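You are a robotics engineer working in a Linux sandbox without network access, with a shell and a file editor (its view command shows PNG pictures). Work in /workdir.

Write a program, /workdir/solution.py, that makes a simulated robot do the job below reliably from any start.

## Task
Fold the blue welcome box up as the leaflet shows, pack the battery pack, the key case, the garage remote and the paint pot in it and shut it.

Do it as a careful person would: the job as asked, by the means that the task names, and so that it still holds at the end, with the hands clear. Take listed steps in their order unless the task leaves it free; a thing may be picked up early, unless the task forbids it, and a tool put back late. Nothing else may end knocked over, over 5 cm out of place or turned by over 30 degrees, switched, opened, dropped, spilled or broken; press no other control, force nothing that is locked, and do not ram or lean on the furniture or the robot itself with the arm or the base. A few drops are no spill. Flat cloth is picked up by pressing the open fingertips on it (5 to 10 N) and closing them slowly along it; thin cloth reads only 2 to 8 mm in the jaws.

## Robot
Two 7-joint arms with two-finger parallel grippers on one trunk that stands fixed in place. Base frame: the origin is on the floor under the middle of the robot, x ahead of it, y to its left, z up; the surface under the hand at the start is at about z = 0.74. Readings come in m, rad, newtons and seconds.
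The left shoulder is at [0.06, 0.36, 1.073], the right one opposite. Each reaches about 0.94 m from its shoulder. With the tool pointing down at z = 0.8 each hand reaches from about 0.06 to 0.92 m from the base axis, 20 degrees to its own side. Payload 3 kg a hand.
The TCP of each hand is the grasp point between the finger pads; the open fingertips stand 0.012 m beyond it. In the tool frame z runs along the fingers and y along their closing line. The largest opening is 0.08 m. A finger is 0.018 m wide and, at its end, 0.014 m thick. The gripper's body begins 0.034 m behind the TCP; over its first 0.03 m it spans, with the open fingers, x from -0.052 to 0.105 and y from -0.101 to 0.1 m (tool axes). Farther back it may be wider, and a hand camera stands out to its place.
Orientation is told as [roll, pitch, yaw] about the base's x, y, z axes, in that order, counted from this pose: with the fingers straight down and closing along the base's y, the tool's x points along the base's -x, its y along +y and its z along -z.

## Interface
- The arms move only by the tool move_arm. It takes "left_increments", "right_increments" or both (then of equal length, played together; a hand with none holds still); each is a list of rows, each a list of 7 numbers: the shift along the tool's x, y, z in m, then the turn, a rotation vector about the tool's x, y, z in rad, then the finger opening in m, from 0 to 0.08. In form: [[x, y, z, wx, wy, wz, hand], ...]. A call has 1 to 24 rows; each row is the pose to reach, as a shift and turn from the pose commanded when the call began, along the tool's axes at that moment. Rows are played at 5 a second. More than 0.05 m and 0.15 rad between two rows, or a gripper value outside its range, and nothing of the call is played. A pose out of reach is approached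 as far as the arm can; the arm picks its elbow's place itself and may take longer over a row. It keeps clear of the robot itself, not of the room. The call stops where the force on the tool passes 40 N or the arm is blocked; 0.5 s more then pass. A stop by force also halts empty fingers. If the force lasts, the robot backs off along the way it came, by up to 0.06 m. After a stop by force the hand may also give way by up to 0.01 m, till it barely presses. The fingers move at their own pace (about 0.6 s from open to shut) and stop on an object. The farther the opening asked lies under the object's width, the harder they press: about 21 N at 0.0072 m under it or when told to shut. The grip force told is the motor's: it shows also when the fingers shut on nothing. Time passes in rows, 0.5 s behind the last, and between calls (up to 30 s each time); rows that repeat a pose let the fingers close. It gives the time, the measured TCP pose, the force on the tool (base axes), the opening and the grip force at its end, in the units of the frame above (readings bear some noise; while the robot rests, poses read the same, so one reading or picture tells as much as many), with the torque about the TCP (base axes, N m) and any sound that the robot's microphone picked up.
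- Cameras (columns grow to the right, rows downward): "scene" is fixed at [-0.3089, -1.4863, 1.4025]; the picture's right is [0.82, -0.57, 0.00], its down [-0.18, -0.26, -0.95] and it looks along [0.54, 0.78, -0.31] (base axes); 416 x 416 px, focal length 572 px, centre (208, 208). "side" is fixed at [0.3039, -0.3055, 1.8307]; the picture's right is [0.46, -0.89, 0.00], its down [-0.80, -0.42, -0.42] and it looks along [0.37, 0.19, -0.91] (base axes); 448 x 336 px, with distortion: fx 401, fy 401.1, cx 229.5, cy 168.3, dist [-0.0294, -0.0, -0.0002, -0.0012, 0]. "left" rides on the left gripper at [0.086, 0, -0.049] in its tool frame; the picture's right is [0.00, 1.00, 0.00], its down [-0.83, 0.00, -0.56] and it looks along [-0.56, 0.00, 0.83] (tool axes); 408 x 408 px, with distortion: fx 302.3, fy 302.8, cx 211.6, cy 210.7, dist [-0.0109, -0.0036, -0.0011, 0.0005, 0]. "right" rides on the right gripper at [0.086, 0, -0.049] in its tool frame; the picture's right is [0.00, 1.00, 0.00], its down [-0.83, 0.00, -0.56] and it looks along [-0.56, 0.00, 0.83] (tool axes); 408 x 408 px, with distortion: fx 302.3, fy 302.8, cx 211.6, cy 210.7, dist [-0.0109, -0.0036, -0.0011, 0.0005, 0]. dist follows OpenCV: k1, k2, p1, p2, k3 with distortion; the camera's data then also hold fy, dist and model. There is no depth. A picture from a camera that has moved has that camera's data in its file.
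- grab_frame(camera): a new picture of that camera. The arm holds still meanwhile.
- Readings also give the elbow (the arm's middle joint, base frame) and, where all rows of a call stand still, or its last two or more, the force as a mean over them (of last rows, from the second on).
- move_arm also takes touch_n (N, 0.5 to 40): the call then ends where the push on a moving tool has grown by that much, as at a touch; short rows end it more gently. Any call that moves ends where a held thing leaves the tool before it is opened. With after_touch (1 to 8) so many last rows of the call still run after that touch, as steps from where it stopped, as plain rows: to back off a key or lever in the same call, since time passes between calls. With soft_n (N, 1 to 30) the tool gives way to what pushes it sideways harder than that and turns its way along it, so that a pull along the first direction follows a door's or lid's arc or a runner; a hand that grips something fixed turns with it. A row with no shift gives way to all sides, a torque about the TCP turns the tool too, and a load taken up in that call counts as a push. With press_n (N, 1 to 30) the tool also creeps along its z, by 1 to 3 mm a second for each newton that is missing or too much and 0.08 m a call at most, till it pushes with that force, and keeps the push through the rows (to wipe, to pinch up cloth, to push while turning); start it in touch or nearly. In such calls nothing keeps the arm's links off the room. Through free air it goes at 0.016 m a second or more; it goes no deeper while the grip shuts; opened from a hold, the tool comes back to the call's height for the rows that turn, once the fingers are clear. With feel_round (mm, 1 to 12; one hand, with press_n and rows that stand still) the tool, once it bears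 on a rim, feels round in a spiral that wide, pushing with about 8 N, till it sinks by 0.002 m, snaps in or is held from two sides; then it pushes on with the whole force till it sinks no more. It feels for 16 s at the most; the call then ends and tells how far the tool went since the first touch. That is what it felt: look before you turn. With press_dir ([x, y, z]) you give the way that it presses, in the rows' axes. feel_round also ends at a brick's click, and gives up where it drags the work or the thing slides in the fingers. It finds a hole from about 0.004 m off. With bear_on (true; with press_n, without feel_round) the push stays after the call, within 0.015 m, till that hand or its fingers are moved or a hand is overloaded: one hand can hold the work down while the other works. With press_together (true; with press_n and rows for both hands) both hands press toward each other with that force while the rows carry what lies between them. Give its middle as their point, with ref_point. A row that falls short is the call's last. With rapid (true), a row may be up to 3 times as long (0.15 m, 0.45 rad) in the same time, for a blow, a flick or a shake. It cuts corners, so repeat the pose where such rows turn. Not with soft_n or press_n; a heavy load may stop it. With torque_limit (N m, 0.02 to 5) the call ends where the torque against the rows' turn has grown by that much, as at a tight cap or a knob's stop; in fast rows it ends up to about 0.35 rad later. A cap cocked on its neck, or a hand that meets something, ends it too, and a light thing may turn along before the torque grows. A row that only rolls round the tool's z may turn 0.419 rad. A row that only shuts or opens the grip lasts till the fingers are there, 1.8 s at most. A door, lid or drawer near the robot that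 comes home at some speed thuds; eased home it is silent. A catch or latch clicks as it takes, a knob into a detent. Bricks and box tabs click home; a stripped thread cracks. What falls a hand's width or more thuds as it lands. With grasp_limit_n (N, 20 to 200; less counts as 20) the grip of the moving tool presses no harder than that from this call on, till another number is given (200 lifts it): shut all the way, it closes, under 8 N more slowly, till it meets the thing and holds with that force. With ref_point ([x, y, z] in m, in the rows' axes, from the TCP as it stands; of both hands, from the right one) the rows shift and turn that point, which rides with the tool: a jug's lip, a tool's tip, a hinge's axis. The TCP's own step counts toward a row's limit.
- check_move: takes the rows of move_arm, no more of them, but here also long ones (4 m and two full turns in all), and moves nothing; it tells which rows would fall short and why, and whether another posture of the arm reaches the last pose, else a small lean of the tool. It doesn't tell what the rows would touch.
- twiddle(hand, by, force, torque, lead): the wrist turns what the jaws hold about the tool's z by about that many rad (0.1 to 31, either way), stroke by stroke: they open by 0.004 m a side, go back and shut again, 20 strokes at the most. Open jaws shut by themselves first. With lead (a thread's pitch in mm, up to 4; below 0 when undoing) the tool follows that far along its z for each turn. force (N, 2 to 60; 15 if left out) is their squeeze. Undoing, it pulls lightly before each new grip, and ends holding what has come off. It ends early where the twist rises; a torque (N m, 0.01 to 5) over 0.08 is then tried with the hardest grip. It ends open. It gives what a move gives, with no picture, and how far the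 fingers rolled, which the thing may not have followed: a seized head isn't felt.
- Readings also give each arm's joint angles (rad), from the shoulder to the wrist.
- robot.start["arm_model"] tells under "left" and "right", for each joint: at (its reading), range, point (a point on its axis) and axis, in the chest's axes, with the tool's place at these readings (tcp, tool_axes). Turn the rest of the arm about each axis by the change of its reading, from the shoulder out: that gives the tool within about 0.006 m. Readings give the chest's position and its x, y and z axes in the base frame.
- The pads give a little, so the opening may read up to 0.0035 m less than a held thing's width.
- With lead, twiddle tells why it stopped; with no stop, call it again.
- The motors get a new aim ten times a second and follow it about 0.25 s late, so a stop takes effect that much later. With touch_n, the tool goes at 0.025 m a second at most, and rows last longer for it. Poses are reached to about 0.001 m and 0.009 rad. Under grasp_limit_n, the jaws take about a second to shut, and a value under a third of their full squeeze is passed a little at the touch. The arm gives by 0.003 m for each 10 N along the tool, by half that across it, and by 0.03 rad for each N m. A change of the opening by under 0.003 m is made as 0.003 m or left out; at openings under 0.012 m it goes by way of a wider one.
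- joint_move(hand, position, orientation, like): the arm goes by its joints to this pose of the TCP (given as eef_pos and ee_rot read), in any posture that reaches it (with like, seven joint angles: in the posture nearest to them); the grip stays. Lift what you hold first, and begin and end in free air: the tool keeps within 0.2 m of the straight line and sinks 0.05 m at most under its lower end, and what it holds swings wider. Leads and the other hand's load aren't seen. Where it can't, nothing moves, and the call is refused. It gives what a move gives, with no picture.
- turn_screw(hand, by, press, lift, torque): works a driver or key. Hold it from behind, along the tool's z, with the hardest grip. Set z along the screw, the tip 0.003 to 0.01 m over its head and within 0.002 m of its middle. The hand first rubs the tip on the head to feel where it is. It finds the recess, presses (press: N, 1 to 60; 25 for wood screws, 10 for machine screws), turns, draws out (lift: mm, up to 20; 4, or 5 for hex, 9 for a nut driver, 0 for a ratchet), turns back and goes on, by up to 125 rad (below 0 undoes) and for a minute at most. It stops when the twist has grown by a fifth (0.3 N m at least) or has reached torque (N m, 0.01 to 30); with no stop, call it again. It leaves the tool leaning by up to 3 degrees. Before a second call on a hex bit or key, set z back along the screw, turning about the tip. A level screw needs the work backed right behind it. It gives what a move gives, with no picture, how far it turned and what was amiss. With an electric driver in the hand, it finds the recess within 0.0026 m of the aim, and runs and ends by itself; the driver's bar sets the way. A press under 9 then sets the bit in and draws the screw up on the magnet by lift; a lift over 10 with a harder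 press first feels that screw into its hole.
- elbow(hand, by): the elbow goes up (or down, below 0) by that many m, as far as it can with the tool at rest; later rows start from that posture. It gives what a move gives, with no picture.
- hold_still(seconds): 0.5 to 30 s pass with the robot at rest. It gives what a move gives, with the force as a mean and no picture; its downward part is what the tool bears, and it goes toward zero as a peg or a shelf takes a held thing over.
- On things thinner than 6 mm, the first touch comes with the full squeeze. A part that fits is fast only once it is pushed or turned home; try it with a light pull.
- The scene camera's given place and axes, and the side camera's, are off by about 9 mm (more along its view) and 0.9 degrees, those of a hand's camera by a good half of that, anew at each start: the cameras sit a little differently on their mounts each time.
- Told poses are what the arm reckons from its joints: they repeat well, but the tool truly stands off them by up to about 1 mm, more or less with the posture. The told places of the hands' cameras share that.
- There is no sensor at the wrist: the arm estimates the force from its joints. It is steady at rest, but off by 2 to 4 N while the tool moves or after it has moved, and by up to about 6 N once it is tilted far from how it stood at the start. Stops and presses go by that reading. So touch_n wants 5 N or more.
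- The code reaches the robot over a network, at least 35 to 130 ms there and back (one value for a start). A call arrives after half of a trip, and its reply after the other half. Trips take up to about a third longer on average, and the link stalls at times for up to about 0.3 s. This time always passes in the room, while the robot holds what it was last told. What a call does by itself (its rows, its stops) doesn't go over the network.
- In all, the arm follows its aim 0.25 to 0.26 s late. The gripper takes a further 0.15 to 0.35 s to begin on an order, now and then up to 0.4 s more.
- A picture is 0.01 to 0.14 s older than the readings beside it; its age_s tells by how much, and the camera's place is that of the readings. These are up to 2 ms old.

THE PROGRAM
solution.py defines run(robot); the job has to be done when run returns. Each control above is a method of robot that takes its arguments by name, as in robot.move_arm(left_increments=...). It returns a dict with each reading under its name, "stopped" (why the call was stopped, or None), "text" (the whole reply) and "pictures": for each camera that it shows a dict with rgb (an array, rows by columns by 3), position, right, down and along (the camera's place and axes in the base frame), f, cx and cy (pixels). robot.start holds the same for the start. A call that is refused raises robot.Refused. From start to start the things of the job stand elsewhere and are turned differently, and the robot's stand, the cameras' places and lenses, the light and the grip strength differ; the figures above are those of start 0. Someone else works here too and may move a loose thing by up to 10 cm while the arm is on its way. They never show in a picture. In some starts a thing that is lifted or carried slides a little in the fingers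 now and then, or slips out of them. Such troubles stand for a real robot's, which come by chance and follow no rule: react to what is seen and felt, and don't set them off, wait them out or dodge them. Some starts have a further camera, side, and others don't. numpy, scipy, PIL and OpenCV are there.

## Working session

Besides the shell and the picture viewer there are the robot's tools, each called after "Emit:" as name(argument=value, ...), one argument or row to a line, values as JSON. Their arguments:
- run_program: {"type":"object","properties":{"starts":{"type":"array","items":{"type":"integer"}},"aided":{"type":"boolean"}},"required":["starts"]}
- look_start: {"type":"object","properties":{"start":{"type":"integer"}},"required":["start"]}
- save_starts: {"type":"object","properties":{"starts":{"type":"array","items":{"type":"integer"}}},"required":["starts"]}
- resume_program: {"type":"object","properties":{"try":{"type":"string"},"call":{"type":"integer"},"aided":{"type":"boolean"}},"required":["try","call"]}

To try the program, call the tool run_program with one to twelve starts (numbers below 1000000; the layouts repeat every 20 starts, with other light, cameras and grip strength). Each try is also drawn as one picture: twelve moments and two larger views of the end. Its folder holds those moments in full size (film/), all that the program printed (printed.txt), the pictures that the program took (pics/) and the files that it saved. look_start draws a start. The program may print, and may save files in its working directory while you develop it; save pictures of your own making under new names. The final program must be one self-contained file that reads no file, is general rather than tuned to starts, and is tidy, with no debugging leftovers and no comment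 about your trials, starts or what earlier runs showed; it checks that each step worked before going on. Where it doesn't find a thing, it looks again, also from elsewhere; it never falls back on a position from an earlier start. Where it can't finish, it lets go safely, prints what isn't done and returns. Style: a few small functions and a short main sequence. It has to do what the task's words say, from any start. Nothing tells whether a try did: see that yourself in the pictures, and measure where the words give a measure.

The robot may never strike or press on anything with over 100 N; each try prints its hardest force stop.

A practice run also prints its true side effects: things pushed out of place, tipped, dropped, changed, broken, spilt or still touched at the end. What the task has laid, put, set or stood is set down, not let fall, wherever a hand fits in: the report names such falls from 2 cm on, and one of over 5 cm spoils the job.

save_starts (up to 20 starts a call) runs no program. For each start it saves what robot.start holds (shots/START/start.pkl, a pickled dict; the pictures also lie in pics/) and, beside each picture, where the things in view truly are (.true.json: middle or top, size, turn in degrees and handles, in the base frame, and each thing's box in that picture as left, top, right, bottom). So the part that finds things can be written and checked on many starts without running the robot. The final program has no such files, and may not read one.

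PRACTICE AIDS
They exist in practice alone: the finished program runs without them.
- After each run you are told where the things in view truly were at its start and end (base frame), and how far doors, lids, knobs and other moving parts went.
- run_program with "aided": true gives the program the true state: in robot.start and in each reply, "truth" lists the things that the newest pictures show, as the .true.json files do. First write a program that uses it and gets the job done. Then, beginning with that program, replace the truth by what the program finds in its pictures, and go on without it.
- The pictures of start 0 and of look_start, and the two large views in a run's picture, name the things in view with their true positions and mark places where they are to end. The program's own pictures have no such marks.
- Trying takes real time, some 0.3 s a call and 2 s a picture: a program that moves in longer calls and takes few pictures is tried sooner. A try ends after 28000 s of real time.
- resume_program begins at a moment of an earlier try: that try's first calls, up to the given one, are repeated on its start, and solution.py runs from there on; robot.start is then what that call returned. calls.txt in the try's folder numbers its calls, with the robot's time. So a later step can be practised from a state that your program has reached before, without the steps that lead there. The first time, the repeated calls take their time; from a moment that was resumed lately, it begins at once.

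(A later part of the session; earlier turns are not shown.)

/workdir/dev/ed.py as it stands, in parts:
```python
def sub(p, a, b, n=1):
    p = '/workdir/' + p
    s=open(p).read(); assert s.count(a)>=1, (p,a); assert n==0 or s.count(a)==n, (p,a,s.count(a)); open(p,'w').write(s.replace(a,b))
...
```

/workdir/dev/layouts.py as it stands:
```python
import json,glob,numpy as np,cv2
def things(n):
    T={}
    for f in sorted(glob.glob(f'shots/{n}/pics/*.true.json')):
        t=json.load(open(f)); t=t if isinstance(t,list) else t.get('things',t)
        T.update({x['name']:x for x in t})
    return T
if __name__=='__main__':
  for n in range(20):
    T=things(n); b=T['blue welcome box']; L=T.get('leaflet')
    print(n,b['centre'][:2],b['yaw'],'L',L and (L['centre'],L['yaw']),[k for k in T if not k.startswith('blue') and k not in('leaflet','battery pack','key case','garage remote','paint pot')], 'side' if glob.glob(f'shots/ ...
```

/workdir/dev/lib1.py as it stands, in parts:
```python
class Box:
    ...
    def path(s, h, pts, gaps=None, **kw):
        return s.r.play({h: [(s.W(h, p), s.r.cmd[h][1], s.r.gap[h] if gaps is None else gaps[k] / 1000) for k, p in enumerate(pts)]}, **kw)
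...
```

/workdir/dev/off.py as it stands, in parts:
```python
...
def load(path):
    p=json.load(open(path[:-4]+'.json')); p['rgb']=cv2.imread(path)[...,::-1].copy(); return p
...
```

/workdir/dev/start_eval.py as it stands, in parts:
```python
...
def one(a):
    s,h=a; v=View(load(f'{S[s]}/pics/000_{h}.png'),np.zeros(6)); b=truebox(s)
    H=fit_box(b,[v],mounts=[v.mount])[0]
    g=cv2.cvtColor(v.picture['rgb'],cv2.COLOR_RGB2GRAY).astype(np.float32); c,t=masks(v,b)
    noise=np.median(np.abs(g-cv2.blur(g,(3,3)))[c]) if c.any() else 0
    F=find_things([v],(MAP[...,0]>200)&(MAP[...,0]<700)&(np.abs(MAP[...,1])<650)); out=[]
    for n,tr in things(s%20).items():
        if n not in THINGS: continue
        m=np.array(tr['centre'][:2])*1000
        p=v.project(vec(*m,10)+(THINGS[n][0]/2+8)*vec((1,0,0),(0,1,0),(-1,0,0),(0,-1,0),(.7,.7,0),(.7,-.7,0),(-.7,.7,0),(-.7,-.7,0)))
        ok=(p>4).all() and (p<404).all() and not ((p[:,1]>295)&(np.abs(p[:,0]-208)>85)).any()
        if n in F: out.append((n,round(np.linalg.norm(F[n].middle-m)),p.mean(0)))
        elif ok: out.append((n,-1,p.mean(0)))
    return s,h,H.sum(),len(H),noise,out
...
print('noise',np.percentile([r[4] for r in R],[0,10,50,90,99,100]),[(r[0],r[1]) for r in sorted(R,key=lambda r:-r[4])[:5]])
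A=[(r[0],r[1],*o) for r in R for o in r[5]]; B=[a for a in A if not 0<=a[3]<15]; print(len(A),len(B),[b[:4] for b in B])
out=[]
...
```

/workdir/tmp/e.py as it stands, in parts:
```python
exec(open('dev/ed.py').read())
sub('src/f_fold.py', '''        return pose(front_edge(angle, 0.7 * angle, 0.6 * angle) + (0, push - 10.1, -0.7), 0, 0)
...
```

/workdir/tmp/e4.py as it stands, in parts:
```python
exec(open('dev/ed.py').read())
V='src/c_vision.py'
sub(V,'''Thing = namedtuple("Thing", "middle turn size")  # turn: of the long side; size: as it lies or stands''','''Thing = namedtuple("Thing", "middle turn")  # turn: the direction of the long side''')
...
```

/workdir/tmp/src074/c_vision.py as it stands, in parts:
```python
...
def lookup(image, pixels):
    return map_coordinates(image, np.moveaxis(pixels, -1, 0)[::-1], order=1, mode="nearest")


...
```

View /workdir/tmp/v.png

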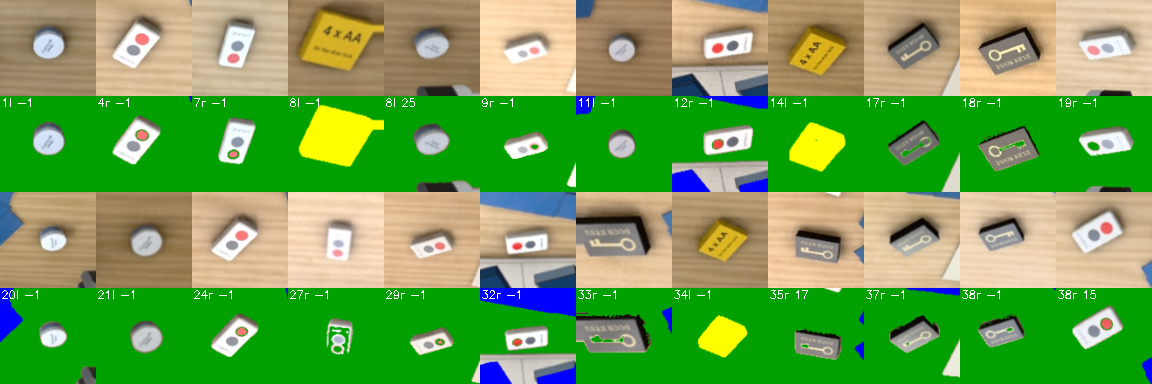

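```bash
cd /workdir && sed -i "s/(MAP\[...,0\]>200)&(MAP\[...,0\]<700)&(np.abs(MAP\[...,1\])<650)/MAP[...,0]>200/; s/print(len(A),len(B),\[b\[:4\] for b in B\])/print(len(A),len(B),[b[:4] for b in B][:24])/; s/0<=a\[3\]<15/0<=a[3]<27/" dev/start_eval.py && time python dev/start_eval.py; python - <<'E'
import sys; sys.path.insert(0,'dev')
from layouts import things
print(things(1)['paint pot'],things(4)['garage remote'])
E
```

```text
fit [(14, 'left', 76, 94), (35, 'left', 102, 141), (44, 'right', 89, 103), (46, 'right', 107, 123), (47, 'left', 99, 112), (50, 'left', 0, 29), (58, 'left', 48, 71), (1028, 'right', 116, 129), (1041, 'left', 104, 121), (1050, 'right', 98, 109), (1068, 'left', 75, 95)]
noise [0.   0.44 0.67 1.11 1.22 1.33] [(44, 'right'), (1017, 'left'), (8, 'right'), (12, 'left'), (12, 'right')]
344 10 [(8, 'left', 'battery pack', -1), (27, 'right', 'garage remote', -1), (33, 'right', 'key case', -1), (46, 'right', 'garage remote', -1), (50, 'left', 'paint pot', -1), (1023, 'left', 'battery pack', -1), (1024, 'right', 'key case', 202), (1024, 'right', 'garage remote', -1), (1083, 'right', 'garage remote', -1), (1097, 'right', 'key case', -1)]
{'name': 'paint pot', 'centre': [0.775, 0.292, 0.75], 'size': [0.042, 0.042, 0.02], 'yaw': 152.0, 'tilt': 0, 'foot_top_z': [0.74, 0.76]} {'name': 'garage remote', 'centre': [0.713, -0.35, 0.748], 'size': [0.034, 0.066, 0.016], 'yaw': 53.0, 'tilt': 0, 'foot_top_z': [0.74, 0.756], 'box': [70, 225, 96, 252]}
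real	1m4.292s
user	1m57.166s
sys	0m7.865s
```

```bash
cd /workdir && python - <<'E'
exec(open('dev/ed.py').read())
sub('src/c_vision.py','np.moveaxis(pixels, -1, 0)[::-1], order=1, mode="nearest")','np.moveaxis(pixels, -1, 0)[::-1], float, order=1, mode="nearest")')
E
time python dev/start_eval.py
```

```text
fit [(50, 'left', 0, 23)]
noise [0.   0.44 0.67 1.11 1.22 1.33] [(44, 'right'), (8, 'right'), (12, 'left'), (12, 'right'), (14, 'left')]
344 11 [(1, 'right', 'key case', -1), (8, 'left', 'battery pack', -1), (27, 'right', 'garage remote', -1), (46, 'right', 'garage remote', -1), (50, 'left', 'paint pot', -1), (1023, 'left', 'battery pack', -1), (1024, 'right', 'key case', 201), (1024, 'right', 'garage remote', -1), (1028, 'left', 'paint pot', -1), (1083, 'right', 'garage remote', -1), (1097, 'right', 'key case', -1)]
real	1m5.783s
user	1m59.640s
sys	0m8.321s
```

View /workdir/tmp/v.png

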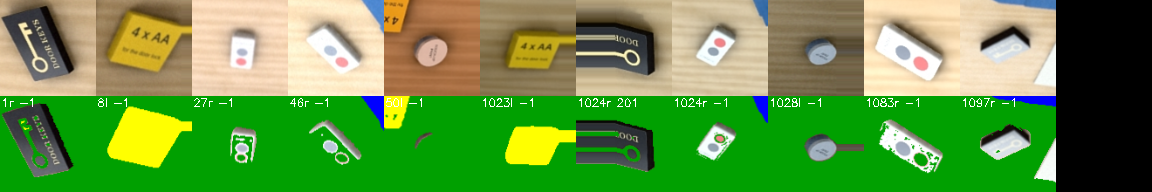

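```bash
cd /workdir && cat src/a_motion.py; cat dev/wrap.py; cat build.sh
```

```text
"""Fold the blue welcome box, pack the four things in it and shut it.

Lengths are in mm and angles in degrees; heights count from the table top.
A hand's pose is (middle between its fingertips, tool axes, finger opening).
"""
import re
from collections import namedtuple
from contextlib import suppress
from copy import copy, deepcopy
from functools import partial
from itertools import product

import cv2
import numpy as np
from scipy.ndimage import map_coordinates
from scipy.optimize import least_squares
from scipy.spatial import ConvexHull
from scipy.spatial.transform import Rotation

X, Y, Z = np.eye(3)
DOWN = np.diag([-1.0, 1.0, -1.0])
TABLE = 740.0
TIP = 12.0  # from the TCP to the fingertips
HALF_WIDTH = 8.8  # of a finger
THICKNESS = 14.0  # of a finger
SIDE = {"left": 1, "right": -1}
SHOULDER = np.array([60.0, 360.0])  # the left one


class Failure(Exception):
    """A step could not be done."""


def rot(axis, angle):
    return Rotation.from_rotvec(np.radians(angle) * np.asarray(axis, float)).as_matrix()


def vec(*values):
    return np.array(values, float)


def ramp(value, *knots):
    """Piecewise linear function through the given (value, result) pairs."""
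    return np.interp(value, *zip(*knots))


# ---------------------------------------------------------------- motion


def from_shoulder(points):
    """How far places are from the nearer shoulder. An upright hand cannot come nearer than 300."""
    return np.linalg.norm(np.abs(points[..., :2]) - SHOULDER, axis=-1)


def leg(start, goal):
    """The shift and the turn from one pose to another."""
    return goal[0] - start[0], Rotation.from_matrix(start[1].T @ goal[1]).as_rotvec()


def twist(hand, axes):
    """How far a hand is turned about the vertical from the middle of its wrist's range."""
    x, y, _ = rot(Z, 50 * SIDE[hand]) @ axes @ -X
    return np.degrees(np.arctan2(y, x))


class Arms:
    """Turns absolute poses into the relative rows of move_arm."""

    def __init__(self, robot):
        self.robot, self.reply = robot, robot.start
        self.aim, self.readings, self.clicks = {}, {}, 0
        for hand in SIDE:
            self.resync(hand, 80)

    def measured(self, hand):
        axes = Rotation.from_euler("xyz", self.reply[hand + "_ee_rot"]).as_matrix() @ DOWN
        return 1000 * np.array(self.reply[hand + "_eef_pos"]) - TABLE * Z + TIP * axes[:, 2], axes

    def gap(self, hand):
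        return 1000 * self.reply[hand + "_finger_gap"]

    def give(self, hand):
        """How far something pushes the fingertips off their aim."""
        return self.measured(hand)[0] - self.aim[hand][0]

    def resync(self, hand, gap):
        self.aim[hand], self.readings[hand] = (*self.measured(hand), gap), 1

    def trim(self, hand):
        """Corrects the reckoned aim by a reading that was taken in free air."""
        (place, axes, gap), (true_place, true_axes) = self.aim[hand], self.measured(hand)
        self.readings[hand] += 1
        turn = Rotation.from_matrix(true_axes @ axes.T).as_rotvec() / self.readings[hand]
        place = place + (true_place - place) / min(self.readings[hand], 3)
        self.aim[hand] = place, Rotation.from_rotvec(turn).as_matrix() @ axes, gap

    def row(self, hand, pose):
        (origin, frame, _), (place, axes, gap) = self.aim[hand], pose
        shift = frame.T @ (place - origin - TIP * (axes - frame)[:, 2]) / 1000
        return np.r_[shift, Rotation.from_matrix(frame.T @ axes).as_rotvec(), gap / 1000].tolist()

    def subdivide(self, paths, step):
        rows = {hand: [self.aim[hand]] for hand in paths}
        for goals in zip(*paths.values()):
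            legs = [leg(rows[hand][-1], goal) for hand, goal in zip(paths, goals)]
            count = 1 + int(np.max(np.linalg.norm(legs, axis=-1) / (step, 0.14)))
            for poses, (shift, turn), (_, _, gap) in zip(rows.values(), legs, goals):
                place, axes, _ = poses[-1]
                for part in np.arange(1, count + 1) / count:
                    poses.append((place + part * shift, axes @ Rotation.from_rotvec(part * turn).as_matrix(), gap))
        return {hand: poses[1:] for hand, poses in rows.items()}

    def move(self, paths, step=40, **options):
        """Plays {hand: [poses]} together, at no more than step mm a row.

        It goes on where card slides out of the fingers, and once after the jolt of card that slips under them.
        """
        rows, jolts = self.subdivide(paths, step), 0
        while any(rows.values()):
            call = {hand + "_increments": [self.row(hand, pose) for pose in rows[hand][:24]] for hand in rows}
            self.reply = self.robot.move_arm(**call, **options)
            self.clicks += self.reply["text"].count("click")
            stopped = self.reply["stopped"]
            if stopped:
                paths, jolt = self.remainder(rows, stopped), "passed its limit" in stopped
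                jolts += jolt
                near = all(np.linalg.norm(paths[hand][0][0] - self.aim[hand][0]) < 20 for hand in SIDE)
                if not ("held thing left" in stopped or jolt and jolts == 1 and near):
                    raise Failure(stopped.split(";")[0])
                rows = self.subdivide(paths, min(step, 4) if jolt else step)
                continue
            for hand in rows:
                self.aim[hand], rows[hand] = rows[hand][:24][-1], rows[hand][24:]
            short = [hand for hand in rows if hand + " hand out of reach" in self.reply["text"]]
            for hand in short:
                self.resync(hand, self.aim[hand][2])
            if short:
                raise Failure(f"a pose is out of the {short[0]} hand's reach")

    def remainder(self, rows, stopped):
        """What is left to play after a stop, which sets the aims of both hands to where they are."""
        count = max(map(len, rows.values()))
        done = min(int((re.findall(r"row (\d+)", stopped) or [24])[0]), count) - 1
        paths = {hand: rows.get(hand, count * [self.aim[hand]])[done:] for hand in SIDE}
        for hand in SIDE:
            self.resync(hand, self.aim[hand][2])
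        return paths

    def lift(self, height=120, hands=SIDE):
        """Those hands that are lower stop pushing and go straight up."""
        paths = {}
        for hand in hands:
            (aim, *rest), place = self.aim[hand], self.measured(hand)[0]
            if aim[2] < height - 2:
                paths[hand] = [(place, *rest), (vec(*place[:2], height), *rest)]
        self.move(paths)
        for hand in paths:
            if abs(self.reply[hand + "_joint angles"][2]) > 1.2:
                self.settle(hand, 0.6)

    def grip(self, hand, gap):
        self.move({hand: [(*self.aim[hand][:2], gap)]})

    def settle(self, hand, spread):
        """Rows let the elbow drift. This sets it anew, by the third joint's angle in rad: above 0 is outward."""
        joints = self.reply[hand + "_joint angles"]
        if abs(joints[2] - spread) > 0.2:
            like = [joints[0] + joints[2] - spread, joints[1] * np.cos(joints[2]), spread,
                    joints[3], 0, joints[5], joints[6] + joints[4] * np.cos(joints[5])]
            where = {"position": self.reply[hand + "_eef_pos"], "orientation": self.reply[hand + "_ee_rot"]}
            with suppress(self.robot.Refused):
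                self.reply = self.robot.joint_move(hand=hand, like=vec(*like).tolist(), **where)
                self.resync(hand, self.aim[hand][2])

    def hover(self, poses):
        """Moves the hands through free air, in a bow where they would pass close to their shoulders."""
        for hand in poses:
            place, axes, gap = self.aim[hand]
            turn = twist(hand, poses[hand][1]) - twist(hand, axes)
            if abs(turn) > 150:  # the short way round might lead over the wrist's stop
                self.move({hand: [(place, rot(Z, turn / 2) @ axes, gap)]})
        rows = self.subdivide({hand: [pose] for hand, pose in poses.items()}, 36)
        for hand in rows:
            for place, _, _ in rows[hand][:-1]:
                way = place[:2] - SHOULDER * (1, SIDE[hand])
                place[:2] += way * max(345 / np.linalg.norm(way) - 1, 0)
        self.move(rows)
        for hand in poses:
            self.trim(hand)


# ======== dev wrapper
import pickle, base64, zlib, sys, traceback
np.set_printoptions(suppress=True, precision=1, linewidth=200)
ONCE = False
Box.from_base = lambda self, points: (points - vec(*self.place[:2], 0)) @ self.axes()
LOG = open('log.txt', 'w'); SEEN = {}; CALLS = [0]; JOB = []; TRUTH = {}
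def log(*a): print(*a, file=LOG, flush=True)
def fm(v, k=1): return ','.join('%.*f' % (k, x) for x in v)
FLAT = {'back wall': [(0, 120.8), (0, 96.5)], 'front wall': [(0, -120.9), (0, -96.5)], 'inner wall': [(0, -175), (0, -151.4)], 'lid': [(0, 236.3), (0, 144.6)], 'lid flap': [(0, 347.2), (0, 327.5)], 'wall top': [(0, -148.3), (0, -144.5)]}
for n_, sg_ in (('left', -1), ('right', 1)):
    FLAT.update({n_ + ' back ear': [(sg_ * 115.5, 120.1), (sg_ * 116.3, 93.1)], n_ + ' front ear': [(sg_ * 115.6, -122.4), (sg_ * 116.3, -93.2)], n_ + ' lid wing': [(sg_ * 106, 239.4), (sg_ * 87, 236.4)], n_ + ' side': [(sg_ * 115.6, 0), (sg_ * 91.5, 0)]})
PARENT = {'inner wall': 'wall top', 'wall top': 'front wall', 'lid': 'back wall', 'lid flap': 'lid', 'left lid wing': 'lid', 'right lid wing': 'lid', 'left back ear': 'left side', 'left front ear': 'left side', 'right back ear': 'right side', 'right front ear': 'right side'}
def true_pose(P):
    A, Bq = [], []
    def flat(n): return n is None or (n in P and abs(P[n]['now']) < 2 and flat(PARENT.get(n)))
    for n, t in P.items():
        if n in FLAT and flat(PARENT.get(n)):
            A.append(FLAT[n][1]); Bq.append(t['pivot'][:2])
            if flat(n): A.append(FLAT[n][0]); Bq.append(t['centre'][:2])
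    if len(A) < 3: return None
    A = np.array(A) @ [1, 1j]; Bq = np.array(Bq) @ [1000, 1000j]
    w = np.sum((Bq - Bq.mean()) * np.conj(A - A.mean())); w /= abs(w); o = Bq.mean() - w * A.mean()
    return np.array([o.real, o.imag, (np.degrees(np.angle(w)) + 90) % 180 - 90])
def short(n): return ''.join(w[0] for w in n.split())
def changes(rep):
    P = {t['name'].replace('blue welcome box ', ''): t for t in rep.get('truth', [])}; TRUTH.update(P); out = []
    for n, t in sorted(P.items()):
        if 'now' in t and abs(t['now'] - SEEN.get(n, 0)) > 0.9:
            SEEN[n] = t['now']; out.append('%s=%.0f' % (short(n), t['now']))
    p = true_pose(P)
    if p is not None and (np.abs(p - SEEN.get('p', 0)) > (.8, .8, .25)).any(): SEEN['p'] = p; out.append('@' + fm(p))
    return out
class Spy:
    def __init__(s, robot): s.r = robot; s.start = robot.start; s.Refused = robot.Refused
    def __getattr__(s, name):
        def call(**kw):
            CALLS[0] += 1; rep = getattr(s.r, name)(**kw)
            if name != 'grab_frame': TRUTH.clear()
            s.notes = getattr(s, '__dict__').get('notes', []) + changes(rep)
            if name != 'grab_frame': s.notes += [l[:150] for l in rep['text'].split('\n') if l and not l.startswith(('clock', 'left_', 'right_', 'chest', 'right joints', 'left joints', 'stops so'))]
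            return rep
        return call
def stats(): return '| before: gap %d#%d wall %d#%d j6 ' % (*SEEN.pop('gap', (0, 0)), *SEEN.pop('wall', (0, 0))) + fm([SEEN.pop('j6' + h, 0) for h in SIDE], 2)
def balls(m, q):
    R, o, P, A = np.eye(3), np.zeros(3), [], []
    for at, p, a, v in zip(m['at'], m['point'], m['axis'], q):
        P.append(R @ (1000 * np.array(p)) + o); A.append(R @ a); T = rot(A[-1], np.degrees(v - at)); R = T @ R; o = P[-1] + T @ (o - P[-1])
    W, s, f = P[5], -A[5], A[4]
    L = [(W - 12 * s, W + 88 * s, 44), (W + 90 * s, W + 200 * f + 50 * s, 32), (W + 230 * f, W + 340 * f, 57), (P[3] - 50 * A[3], P[3] + 50 * A[3], 60), (P[6] + 10 * A[6], P[6] + 145 * A[6], 45)]
    return np.vstack([np.c_[np.linspace(a, b, 8), [r] * 8] for a, b, r in L])
_move = Arms.move
def move_(self, paths, step=40, **kw):
    try: _move(self, paths, step, **kw)
    finally:
        if paths and JOB:
            j = JOB[0]; b = j.box; names = [f.name for f in traceback.extract_stack()[:-1] if f.name not in ('move', 'inspect_', 'close_view')]
            notes = self.robot.__dict__.pop('notes', [])
            if notes or names[-1] not in ('lift', 'hover', 'reach'):
                log('  #%d' % CALLS[0], names[-1], *['%s[%s d%s F%s g%.0f]' % (h[0].upper(), fm(b.from_base(self.aim[h][0]), 0), fm(self.give(h) @ b.axes()), fm(self.reply[h + '_force'] @ b.axes(), 0), self.gap(h)) for h in paths], *notes)
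            A, B = (balls(self.robot.start['arm_model'][h], self.reply[h + '_joint angles']) for h in SIDE)
            SEEN['gap'] = min(SEEN.get('gap', (999, 0)), (int((np.linalg.norm(A[:, None, :3] - B[:, :3], axis=2) - A[:, 3:] - B[:, 3]).min()), CALLS[0]))
            SEEN['wall'] = max(SEEN.get('wall', (0, 0)), (int((A[:, 1] + A[:, 3]).max()), CALLS[0]))
            for h in SIDE:
                SEEN['j6' + h] = min(SEEN.get('j6' + h, 9), self.reply[h + '_joint angles'][5])
Arms.move = move_
_fit = Job.fit
def fit_(self, views, *a):
    before = dict(self.box.angles); ok = _fit(self, views, *a); p = true_pose(TRUTH); hits = [v.outline(self.box)[1] < 1.5 for v in views]
    def tn(n):
        m = {'near': 'left', 'far': 'right'} if self.box.lid_side > 0 else {'near': 'right', 'far': 'left'}
        return ' '.join({**m, 'wing': 'lid wing', 'flap': 'lid flap'}.get(w, w) for w in n.split())
    log(' FIT #%d' % CALLS[0], ok, fm(self.box.place), '' if p is None else 'err ' + fm(self.box.place - p), *['%d/%d' % (h.sum(), len(h)) for h in hits],
        *['%s=%.0f%s' % (short(tn(n)), a, '(%.0f)' % TRUTH[tn(n)]['now'] if tn(n) in TRUTH else '') for n, a in self.box.angles.items() if a != 0])
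    ims = []
    for v in views:
        im = v.picture['rgb'][..., ::-1].copy(); some, miss = v.outline(self.box)
        for q, e in zip(v.edges(self.box)[some], miss): im[int(round(q[1])), int(round(q[0]))] = (0, 255, 0) if e < 1.5 else (0, 0, 255)
        ims.append(im)
    cv2.imwrite('fit%03d.jpg' % CALLS[0], np.hstack(ims), [cv2.IMWRITE_JPEG_QUALITY, 93])
    return ok
Job.fit = fit_
_ready = bare_share
def bare_share(job, name, hand):
    share = _ready(job, name, hand); m, t = job.things[name][0], TRUTH.get(name)
    log(' SEE #%d' % CALLS[0], name, '%.2f' % share, t and 'err ' + fm([*(m[:2] - 1000 * np.array(t['centre'][:2])), (job.things[name][1] - t['yaw'] + 45) % 90 - 45]))
    return share
_init = Job.__init__
def init_(self, robot):
    _init(self, robot); JOB.append(self)
    if RESUME:
        S = pickle.loads(zlib.decompress(base64.b64decode(RESUME))); CALLS[0] = S['calls']; SEEN['skip'] = S['title']
        self.box.__dict__.update(S['box']); self.arms.aim = S['aim']; self.arms.readings = S['readings']; self.__dict__.update(S['job'])
        self.things = {n: Thing(*t[:2]) for n, t in self.things.items()}
        self.support, self.room = [CELL * (distance_to(~m) - distance_to(m)) for m in S['maps']]
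Job.__init__ = init_
_attempt = attempt
def attempt(job, title, *a):
    if SEEN.get('skip', title) != title: return True
    SEEN.pop('skip', None)
    log('== #%d t%.0f' % (CALLS[0], job.arms.reply['clock']), title, 'off', *[fm(o) for o in job.offsets.values()], stats())
    if job.room is not None:
        S = dict(calls=CALLS[0], title=title, box=job.box.__dict__, aim=job.arms.aim, readings=job.arms.readings, maps=[job.support > 0, job.room > 0], job={k: v for k, v in job.__dict__.items() if k not in ('robot', 'arms', 'box', 'support', 'room')})
        S['job']['things'] = {n: tuple(t) for n, t in job.things.items()}
        open('state%03d.txt' % CALLS[0], 'w').write(base64.b64encode(zlib.compress(pickle.dumps(S))).decode())
    if STOP and title.startswith(STOP): return False
    if ONCE and not title.startswith(('find', 'make', 'pack')):
        try: a[0](job); return True
        except Failure: let_go(job); return False
    return _attempt(job, title, *a)
_finit = Failure.__init__
def finit_(self, *a): _finit(self, *a); log('!! #%d' % CALLS[0], *a, *[fm(JOB[0].arms.reply[h + '_joint angles'], 2) for h in SIDE])
Failure.__init__ = finit_
_run = run
def run(robot):
    _run(Spy(robot)); log('== END #%d t%.0f' % (CALLS[0], JOB[0].arms.reply['clock']), stats())
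#!/bin/bash
# build.sh final | build.sh [stop-title] [state file]
cd /workdir; cat src/*.py > solution.py
[ "$1" = final ] && exit
echo "STOP = '$1'" >> solution.py
if [ -n "$2" ]; then echo "RESUME = '$(cat $2)'" >> solution.py; else echo "RESUME = None" >> solution.py; fi
cat dev/wrap.py >> solution.py; [ -n "$3" ] && cat $3 >> solution.py; python -m py_compile solution.py
```

```bash
cd /workdir && cat > tmp/wb.py <<'E'
exec(open('dev/off.py').read())
import os
R=[];seen=set()
for d in sorted(glob.glob('runs/0[5-9]*_start*')):
    s=d.split('start')[1]
    if s in seen or not os.path.exists(d+'/pics/002_left.png'): continue
    if abs(json.load(open(d+'/pics/002_left.json'))['position'][2]-1.24)>.05: continue
    seen.add(s)
    for f in ('002_left','003_right'):
        p=load(f'{d}/pics/{f}.png'); c=np.float32(p['rgb'][40:240]).reshape(-1,3)+6; w=c[:,0]/c[:,2]; wood=np.median(c[w>np.median(w)],axis=0); R.append((int(s),*(wood/wood[1]),np.log(wood[2]/np.sqrt(wood[0]*wood[1])),np.log(wood[0]/wood[1])))
R=np.array(R); print(len(R)); np.set_printoptions(precision=3); print(np.percentile(R,[0,5,50,95,100],axis=0))
E
python tmp/wb.py; cat src/f_fold.py src/g_shut.py
```

```text
78
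[[20.     1.068  1.     0.648 -0.627  0.065]
 [21.85   1.1    1.     0.727 -0.413  0.095]
 [40.     1.171  1.     0.769 -0.339  0.158]
 [57.15   1.223  1.     0.833 -0.235  0.201]
 [59.     1.472  1.     0.886 -0.165  0.387]]


# ---------------------------------------------------------------- folding

RESTS = {  # where creases are to come to rest when they are let go
    "near side": (35, 60), "back wall": (2, 20), "flap": (45, 72),
    **dict.fromkeys(EARS, (78, 104)), **dict.fromkeys(WINGS, (81, 105)),
}


def swung(way, angle):
    """The level direction way, turned upward by the angle."""
    return np.cos(np.radians(angle)) * way + np.sin(np.radians(angle)) * Z


def feel_edge(job, end, way, touch):
    """Moves the poses touch(push) against an edge that faces way, and learns where that edge really is."""
    job.move({end: [touch(-6)]}, 2)
    job.move({end: [touch(-4)]})
    free = job.give(end) @ way
    for push in (1.5, 3, 4.5, 6, 7.5):
        job.move({end: [touch(push)]}, 2)
        felt = job.give(end) @ way - free
        if felt > 1.5:
            job.offsets[job.hand(end)] += (felt - push) * job.box.axes() @ way
            return
    raise Failure("the card's edge is not to be felt")


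def fold_over(job, end, name, length, push, top, gap=0, lean=0):
    """The side of the fingers takes a panel's edge along upward, then pushes the panel over to the angle top."""
    (_, crease, way, _), start = PANELS[name], max(job.box.angles[name] - 1, 0)
    low = min(6, 0.8 * length * swung(way, start)[2] - 0.9 + lean / 6)

    def touch(angle, push, shift=0):
        edge = vec(*crease, CARD / 2) + length * swung(way, angle) + CARD / 2 * swung(way, angle - 90)
        overlap = ramp(angle, (start, low), (start + 70, max(low + 1.5, 4.5))) * swung(way, max(angle, 90))
        sag = 0.2 * max(push, 0) * way[0] * Z
        return pose(edge - overlap - sag + ((HALF_WIDTH if way[1] else THICKNESS) - push) * way + shift, end, gap, lean)

    job.reach({end: touch(start, -6, 8 * Z)})
    if start < 4:
        feel_edge(job, end, way, partial(touch, start))
    else:
        job.move({end: [touch(start, -6), touch(start, 0), touch(start, push)]}, 4)
    angles = np.r_[start + vec(0, 1.5, 4, 7, 11, 15), start + 20:top - 10:6, top - vec(9, 6, 4, 2, 1, 0, 0, 0)]
    job.move({end: [touch(a, ramp(a, (10, push), (50, 1.3 * push), (90, 3), (150, 0))) for a in angles]})
    job.move({end: [touch(a, -3, 6 * Z) for a in range(top - 10, 90, -12)] + [touch(90, -3, 20 * Z - end / 3 * Y)]})


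def stands(job, name):
    low, high = RESTS[name]
    return low <= job.box.angles[name] <= high


def check_angle(job, name):
    job.inspect({name: np.mean(RESTS[name])})
    if not stands(job, name):
        raise Failure(f"the {name} stands at {job.box.angles[name]:.0f} degrees")


def fold_ear(job, name):
    """Card springs back by half, so an ear that is to stand is folded right over."""
    sign = SIGN[name.split()[0]]
    end, length = (FRONT, 60) if "front" in name else (BACK, 55)
    if not stands(job, name):
        job.press(-end, (33 * sign, 137 * np.sign(end)), 20, lean=-8 * np.sign(end))
        if job.box.angles[name] < 3:
            job.press(end, (116 * sign, -130 * np.sign(end)), 10, gap=0)
        fold_over(job, end, name, length, 2.8, 169)
        check_angle(job, name)


def on_ear(end, sign, out, up, angle):
    """The outer finger touches an ear, out from the side's crease and up from its own; the side is at the angle."""
    corner = vec(91.5 * sign, -93.2 * np.sign(end), CARD / 2)
    point = corner + out * swung(sign * X, angle) + up * swung(sign * X, angle + 90)
    return pose(point - 40 * sign * X, end, 80, 6 if end == FRONT else 0)


def push_side(job, where):
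    """Pushes a side upright by its front ear. The finger slides up the ear's edge, so that friction helps."""
    sign, start = SIGN[where], job.box.angles[where + " side"]
    job.press(BACK, (-16 * sign, 14), 29, lean=-12)
    job.reach({FRONT: on_ear(FRONT, sign, 54, 27, start)})
    angles = np.r_[start, start + 3, np.arange(start + 7, 90, 6), 90]
    job.move({FRONT: [on_ear(FRONT, sign, 44.5, ramp(a, (start, 27), (90, 35)), a) for a in angles]}, 8)
    job.move({FRONT: [on_ear(FRONT, sign, 40, 35, 90)] * 2})


def join_sides(job):
    """The back hand tips the half-raised near side upright from above, and ends on both back ears."""
    start = job.box.angles["near side"]
    job.reach({BACK: on_ear(BACK, -1, 44.5, 50.5, start + 4)})
    first = [on_ear(BACK, -1, 38.5, 46, angle) for angle in np.linspace(start + 2, 62, 4)]
    then = [pose(on_ear(BACK, -1, 44, up, angle)[0] + THICKNESS * X, BACK, 80)
            for up, angle in np.linspace((34, 67), (37.5, 90), 6)]
    job.move({BACK: first + then + [pose((0, 93, 38), BACK, 80)]}, 8)


def raise_sides(job):
    """Ends with the back hand on the box's bottom, where its palm keeps the back ears and so the sides in."""
    if job.box.angles["near side"] < 35:
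        push_side(job, "near")
        job.move({FRONT: [on_ear(FRONT, -1, 47, 32, angle) for angle in range(90, 39, -10)]})
        check_angle(job, "near side")
    push_side(job, "far")
    job.inspect({"far side": 90}, [BACK])
    join_sides(job)
    job.reach({FRONT: pose((0, -93, 55), FRONT, 80)}, 70)
    job.move({FRONT: [pose((0, -93, 41), FRONT, 80)]}, 5)
    job.move({FRONT: [pose((0, -93, 41), FRONT, 72)] * 2})
    if not 44 < job.height(FRONT) < 51:
        raise Failure("the sides are not upright")
    job.press(BACK, (0, 86), 24, gap=14)
    job.inspect({"near side": 87, "far side": 87}, [FRONT])


def front_edge(wall, top, inner, length=47.9, under=0.0):
    """A point of the inner wall when the three creases of the front are at these angles."""
    return (vec(0, -96.5, CARD / 2) + 48 * swung(-Y, wall) + 6.9 * swung(-Y, wall + top)
            + length * swung(-Y, wall + top + inner) + under * swung(-Y, wall + top + inner - 90))


def curl_front(job):
    """Takes the front up by its edge once, so that a finger will fit under it."""
    def curl(angle, push):
        under = ramp(angle, (12, 0.7), (30, 7 if raised else 0.7))
        return pose(front_edge(angle, 0.7 * angle, 0.6 * angle) + (0, push - 10.1, -under), 0, 0)

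    raised = job.box.angles["wall top"] > 2  # such an edge meets the finger well above its tip
    job.reach({FRONT: pose(curl(0, -6)[0] + 8 * Z, 0, 0)})
    if raised:
        job.move({FRONT: [curl(0, -6), curl(0, 4.3)]}, 2)
    else:
        feel_edge(job, FRONT, -Y, partial(curl, 0))
    angles = 0, 0.5, 1.2, 2.5, 4, 6, 8, 10, *range(12, 37, 3)
    job.move({FRONT: [curl(angle, ramp(angle, (10, 4.3), (27, 7), (36, 5))) for angle in angles]})
    job.move({FRONT: [curl(angle, (angle - 36) / 3) for angle in range(32, 11, -4)] + [curl(12, -15)]})
    job.box.angles["wall top"] = 8
    job.inspect({"front wall": 10}, [FRONT])


def roll_front(job):
    """Rolls the front up and over the ears, and ends astride it."""
    def roll(wall, back):
        top, inner = ramp(wall, (0, 0), (36, 25), (90, 48)), ramp(wall, (0, 0), (36, 22), (90, 42))
        point = front_edge(wall, top, inner, under=1.5) - 15 * swung(-Y, max(90, wall + top + inner))
        return pose(point - (29 + back) * Y, 0, 32)

    job.reach({FRONT: roll(10, 12)})
    job.move({FRONT: [roll(angle, 0) for angle in np.linspace(10, 66, 17)]})
    for back in (2, 4, 0):
        job.move({FRONT: [roll(angle, back) for angle in np.linspace(70, 90, 7)]})
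        with suppress(Failure):
            return job.move({FRONT: [pose((0, y, z), 0, 32) for y, z in ((-89 - back, 40), (-93, 24))]}, 3, touch_n=20)
    raise Failure("the inner wall does not go down")


def pinch_front(job):
    """Pinches the inner wall upright, so that its tabs stand over their slots."""
    for _ in range(6):
        job.move({FRONT: [pose((0, -93, 24), 0, 14)] * 2 + [pose((0, -93, 28), 0, 0)] * 8})
        if 7.5 < job.arms.gap(job.hand(FRONT)) < 10.5:
            return
        job.move({FRONT: [pose((0, -93, 27), 0, 30)] * 3 + [pose((0, -93, 24), 0, 30)]})
    raise Failure("the inner wall does not come upright")


def latch_front(job):
    """Eases the pinch so that it can slide, and pushes the tabs in with the palm."""
    for force in (29, 31, 31):
        if job.arms.clicks < 2:
            pinch_front(job)
            y = job.give(FRONT)[1] - 93.5
            job.move({FRONT: [pose((0, y, 28), 0, 7)] * 2})
            with suppress(Failure):
                job.bear(FRONT, pose((0, y, 6), 0, 7), force)
            job.move({FRONT: [pose((0, -93, job.height(FRONT) - 1), 0, 30)] * 3 + [pose((0, -93, 24), 0, 30)]}, 5)


def seat_front(job, force=32):
    """Presses on the front wall's top, which drives its tabs fully into their slots."""
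    job.reach({FRONT: pose((0, -87, 56), FRONT, 80)})
    job.bear(FRONT, pose((0, -87, 50.5), FRONT, 80), force)
    if not 48 < job.height(FRONT) < 52.5:
        raise Failure("the front wall has not gone home")
    job.arms.lift(85, [job.hand(FRONT)])


def fold_walls(job):
    if job.arms.clicks < 2:
        raise_sides(job)
        for _ in range(3):
            if job.box.angles["front wall"] < 6:
                curl_front(job)
        roll_front(job)
        latch_front(job)
    seat_front(job, 27)
    job.box.angles.update({"wall top": 86, "inner wall": 94})
    job.inspect(dict.fromkeys(WALLS, 89))
    if min(job.box.angles[name] for name in WALLS) < 78:
        raise Failure("the walls do not stay up")
    job.box.angles.update(dict.fromkeys([*WALLS, *EARS], 89))
    job.box.locked = (*WALLS, *EARS, "wall top", "inner wall")


def fold_flap(job):
    """The flap is left short of square: its spring against the front wall is what keeps the lid shut."""
    if not stands(job, "flap"):
        job.press(FRONT, (0, 185), 23, gap=60)
        if job.box.angles["flap"] < 5:
            job.press(BACK, (0, 350), 10)
        fold_over(job, BACK, "flap", 39.5, 4.8, 113, gap=80)
        check_angle(job, "flap")


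def crack_wings(job):
    """A wing is too stiff to be lifted flat. One hand pins it down while the other tips the box toward it."""
    def tipped(angle, gap=0):
        turn, pivot = rot(Y, sign * angle), vec(90 * sign, 0, CARD / 2)
        place = pivot + turn @ (vec(0, -93, height) - pivot) + ramp(angle, (0, 0), (20, 3)) * Z
        return place, turn @ rot(Y, tilt) @ DOWN, gap

    for sign, height, tilt in ((1, 6, 0), (-1, 18, 18)):
        job.reach({FRONT: tipped(0, 40)})
        job.move({FRONT: [tipped(0)]})
        job.press(BACK, (101 * sign, 245), 23, yaw=-90 - 90 * sign)
        job.move({FRONT: [tipped(angle) for angle in np.linspace(3, 39, 12)]})
        job.move({FRONT: [tipped(angle) for angle in np.linspace(35, 0, 8)]})
        job.move({FRONT: [tipped(0, 40)]})
        job.arms.lift(85)
    job.box.angles.update(dict.fromkeys(WINGS, 8))
    job.inspect()


def shift_box(job, away):
    there = job.box.moved(job.workplace)
    slide(job, FRONT, (0, -93, 25), (aside(there) if away else there).place)


def fold_wing(job, name):
    sign = SIGN[name.split()[0]]
    if not stands(job, name):
        job.press(FRONT, (-12 * sign, 188), 26)
        fold_over(job, BACK, name, 38.5, 7, 176, lean=-11 - 2 * sign)
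        check_angle(job, name)


# ---------------------------------------------------------------- shutting


def lid_corner(angle):
    """The crease between lid and flap, with the lid swung up from the table by the angle; 180 is shut."""
    return vec(0, 96.5, CARD / 2) + 48.1 * swung(Y, np.clip(angle - 10, angle / 2, 90)) + 182.9 * swung(Y, angle)


def against(point, lean):
    """The front hand with the side of its fingertips on a point."""
    return pose(point - HALF_WIDTH * swung(Y, lean), FRONT, 80, lean)


def crease_back(job):
    """Lifts the lid by its flap once, so that the back wall will rise ahead of the lid."""
    def by_flap(angle, gap=0):
        lean = ramp(angle, (10, 0), (50, 35))
        return pose(lid_corner(angle) + 16.5 * swung(Y, 90 + lean), 0, gap, lean)

    job.reach({BACK: pose((0, 329, 18), 0, 50), FRONT: pose((0, -93, 25), 0, 30)})
    job.move({BACK: [by_flap(0)], FRONT: [pose((0, -93, 25), 0, 0)]})
    job.move({BACK: [by_flap(angle) for angle in np.linspace(0, 75, 11)]})
    job.move({BACK: [by_flap(angle) for angle in np.linspace(68, 17, 8)] + [by_flap(17, 40)]})
    job.move({FRONT: [pose((0, -93, 25), 0, 30)]})
    job.box.angles["lid"] = 1
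    check_angle(job, "back wall")


def swing_lid(job):
    """The back hand pushes the lid up and over, while the front hand keeps the box from sliding."""
    def behind(angle, inward=None, off=0):
        lean, gap = ramp(angle, (50, -33), (90, -25)), ramp(angle, (60, 14), (120, 70))
        if inward is None:
            inward = ramp(angle, (30, 4.5), (50, 9), (85, 20), (105, 33), (132, 35), (156, 100))
        corner = lid_corner(angle) + CARD / 2 * swung(Y, max(angle - 90, lean))
        point = corner - inward * swung(Y, max(angle, 90 + lean))
        return pose(point + (gap / 2 + THICKNESS + off) * swung(Y, lean), 0, gap, lean)

    stop, angles = vec(0, -98.5, 42), range(10, 131, 5)
    job.reach({FRONT: pose((0, -113, 42), FRONT, 80), BACK: pose((0, 400, 140), 0, 14)})
    job.arms.settle(job.hand(BACK), 0)  # the lean swings the elbow out, where a wall may be
    job.hover({FRONT: against(stop, 15), BACK: behind(9, -75, 12)})
    job.move({BACK: [behind(9, 0, 8)]}, 15)
    job.move({BACK: [behind(a) for a in angles], FRONT: [against(stop, ramp(a, (40, 15), (90, 40))) for a in angles]})
    job.move({FRONT: [pose((0, -200, 100), FRONT, 80, 30)]})
    job.move({BACK: [behind(angle) for angle in range(132, 157, 3)]})


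def clamp(angle, y=98.5, gap=70):
    """The back hand with one fingertip behind the back wall and the other on the lid."""
    along, behind = swung(Y, angle), vec(0, y, 41)
    way = behind - lid_corner(angle)
    across = (way @ along + np.sqrt(gap ** 2 - way @ way + (way @ along) ** 2)) * along - way
    return pose(behind + across / 2, 0, gap, np.degrees(np.arctan2(-across[2], -across[1])))


def tuck_flap(job):
    """The front hand bends the flap in behind the front wall while the lid comes down, then presses the lid home."""
    def on_flap(lid, flap, out):
        return against(lid_corner(lid) + out * swung(Y, lid + flap) + CARD / 2 * swung(Y, lid + flap - 90), 20)

    angles = np.linspace(163.5, 171, 6)
    job.move({BACK: [clamp(162, 106), clamp(162)]}, 5)
    job.move({FRONT: [on_flap(162, 0, 40), on_flap(162, 45, 33)]})
    job.move({FRONT: [on_flap(162, flap, 33) for flap in range(50, 111, 5)]})
    job.move({BACK: [clamp(angle) for angle in angles],
              FRONT: [on_flap(angle, 272 - angle, ramp(angle, (164, 32), (171, 19))) for angle in angles]})
    job.move({BACK: [clamp(174)]})
    job.move({FRONT: [pose((0, y, z), FRONT, 80, 20) for y, z in ((-113, 62), (-110, 100), (-76, 100))]}, 20)
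    job.move({FRONT: [pose((0, -76, 59), FRONT, 80, 20)]}, 6)
    if job.give(FRONT)[2] > 3:
        raise Failure("the lid does not go in")
    job.move({FRONT: [pose((0, -76, 52), FRONT, 80, 20)] * 3}, 3)
    job.move({BACK: [clamp(165, 96), clamp(165, 96), clamp(160, 110)]}, 6)


def shut_lid(job):
    swing_lid(job)
    tuck_flap(job)
    job.arms.lift(130)
    job.box.angles.update({"back wall": 88, "flap": 88, "near wing": 90, "far wing": 90})
    job.inspect({"lid": 92})
    if job.box.angles["back wall"] + job.box.angles["lid"] < 176:
        raise Failure("the lid has come up again")
```

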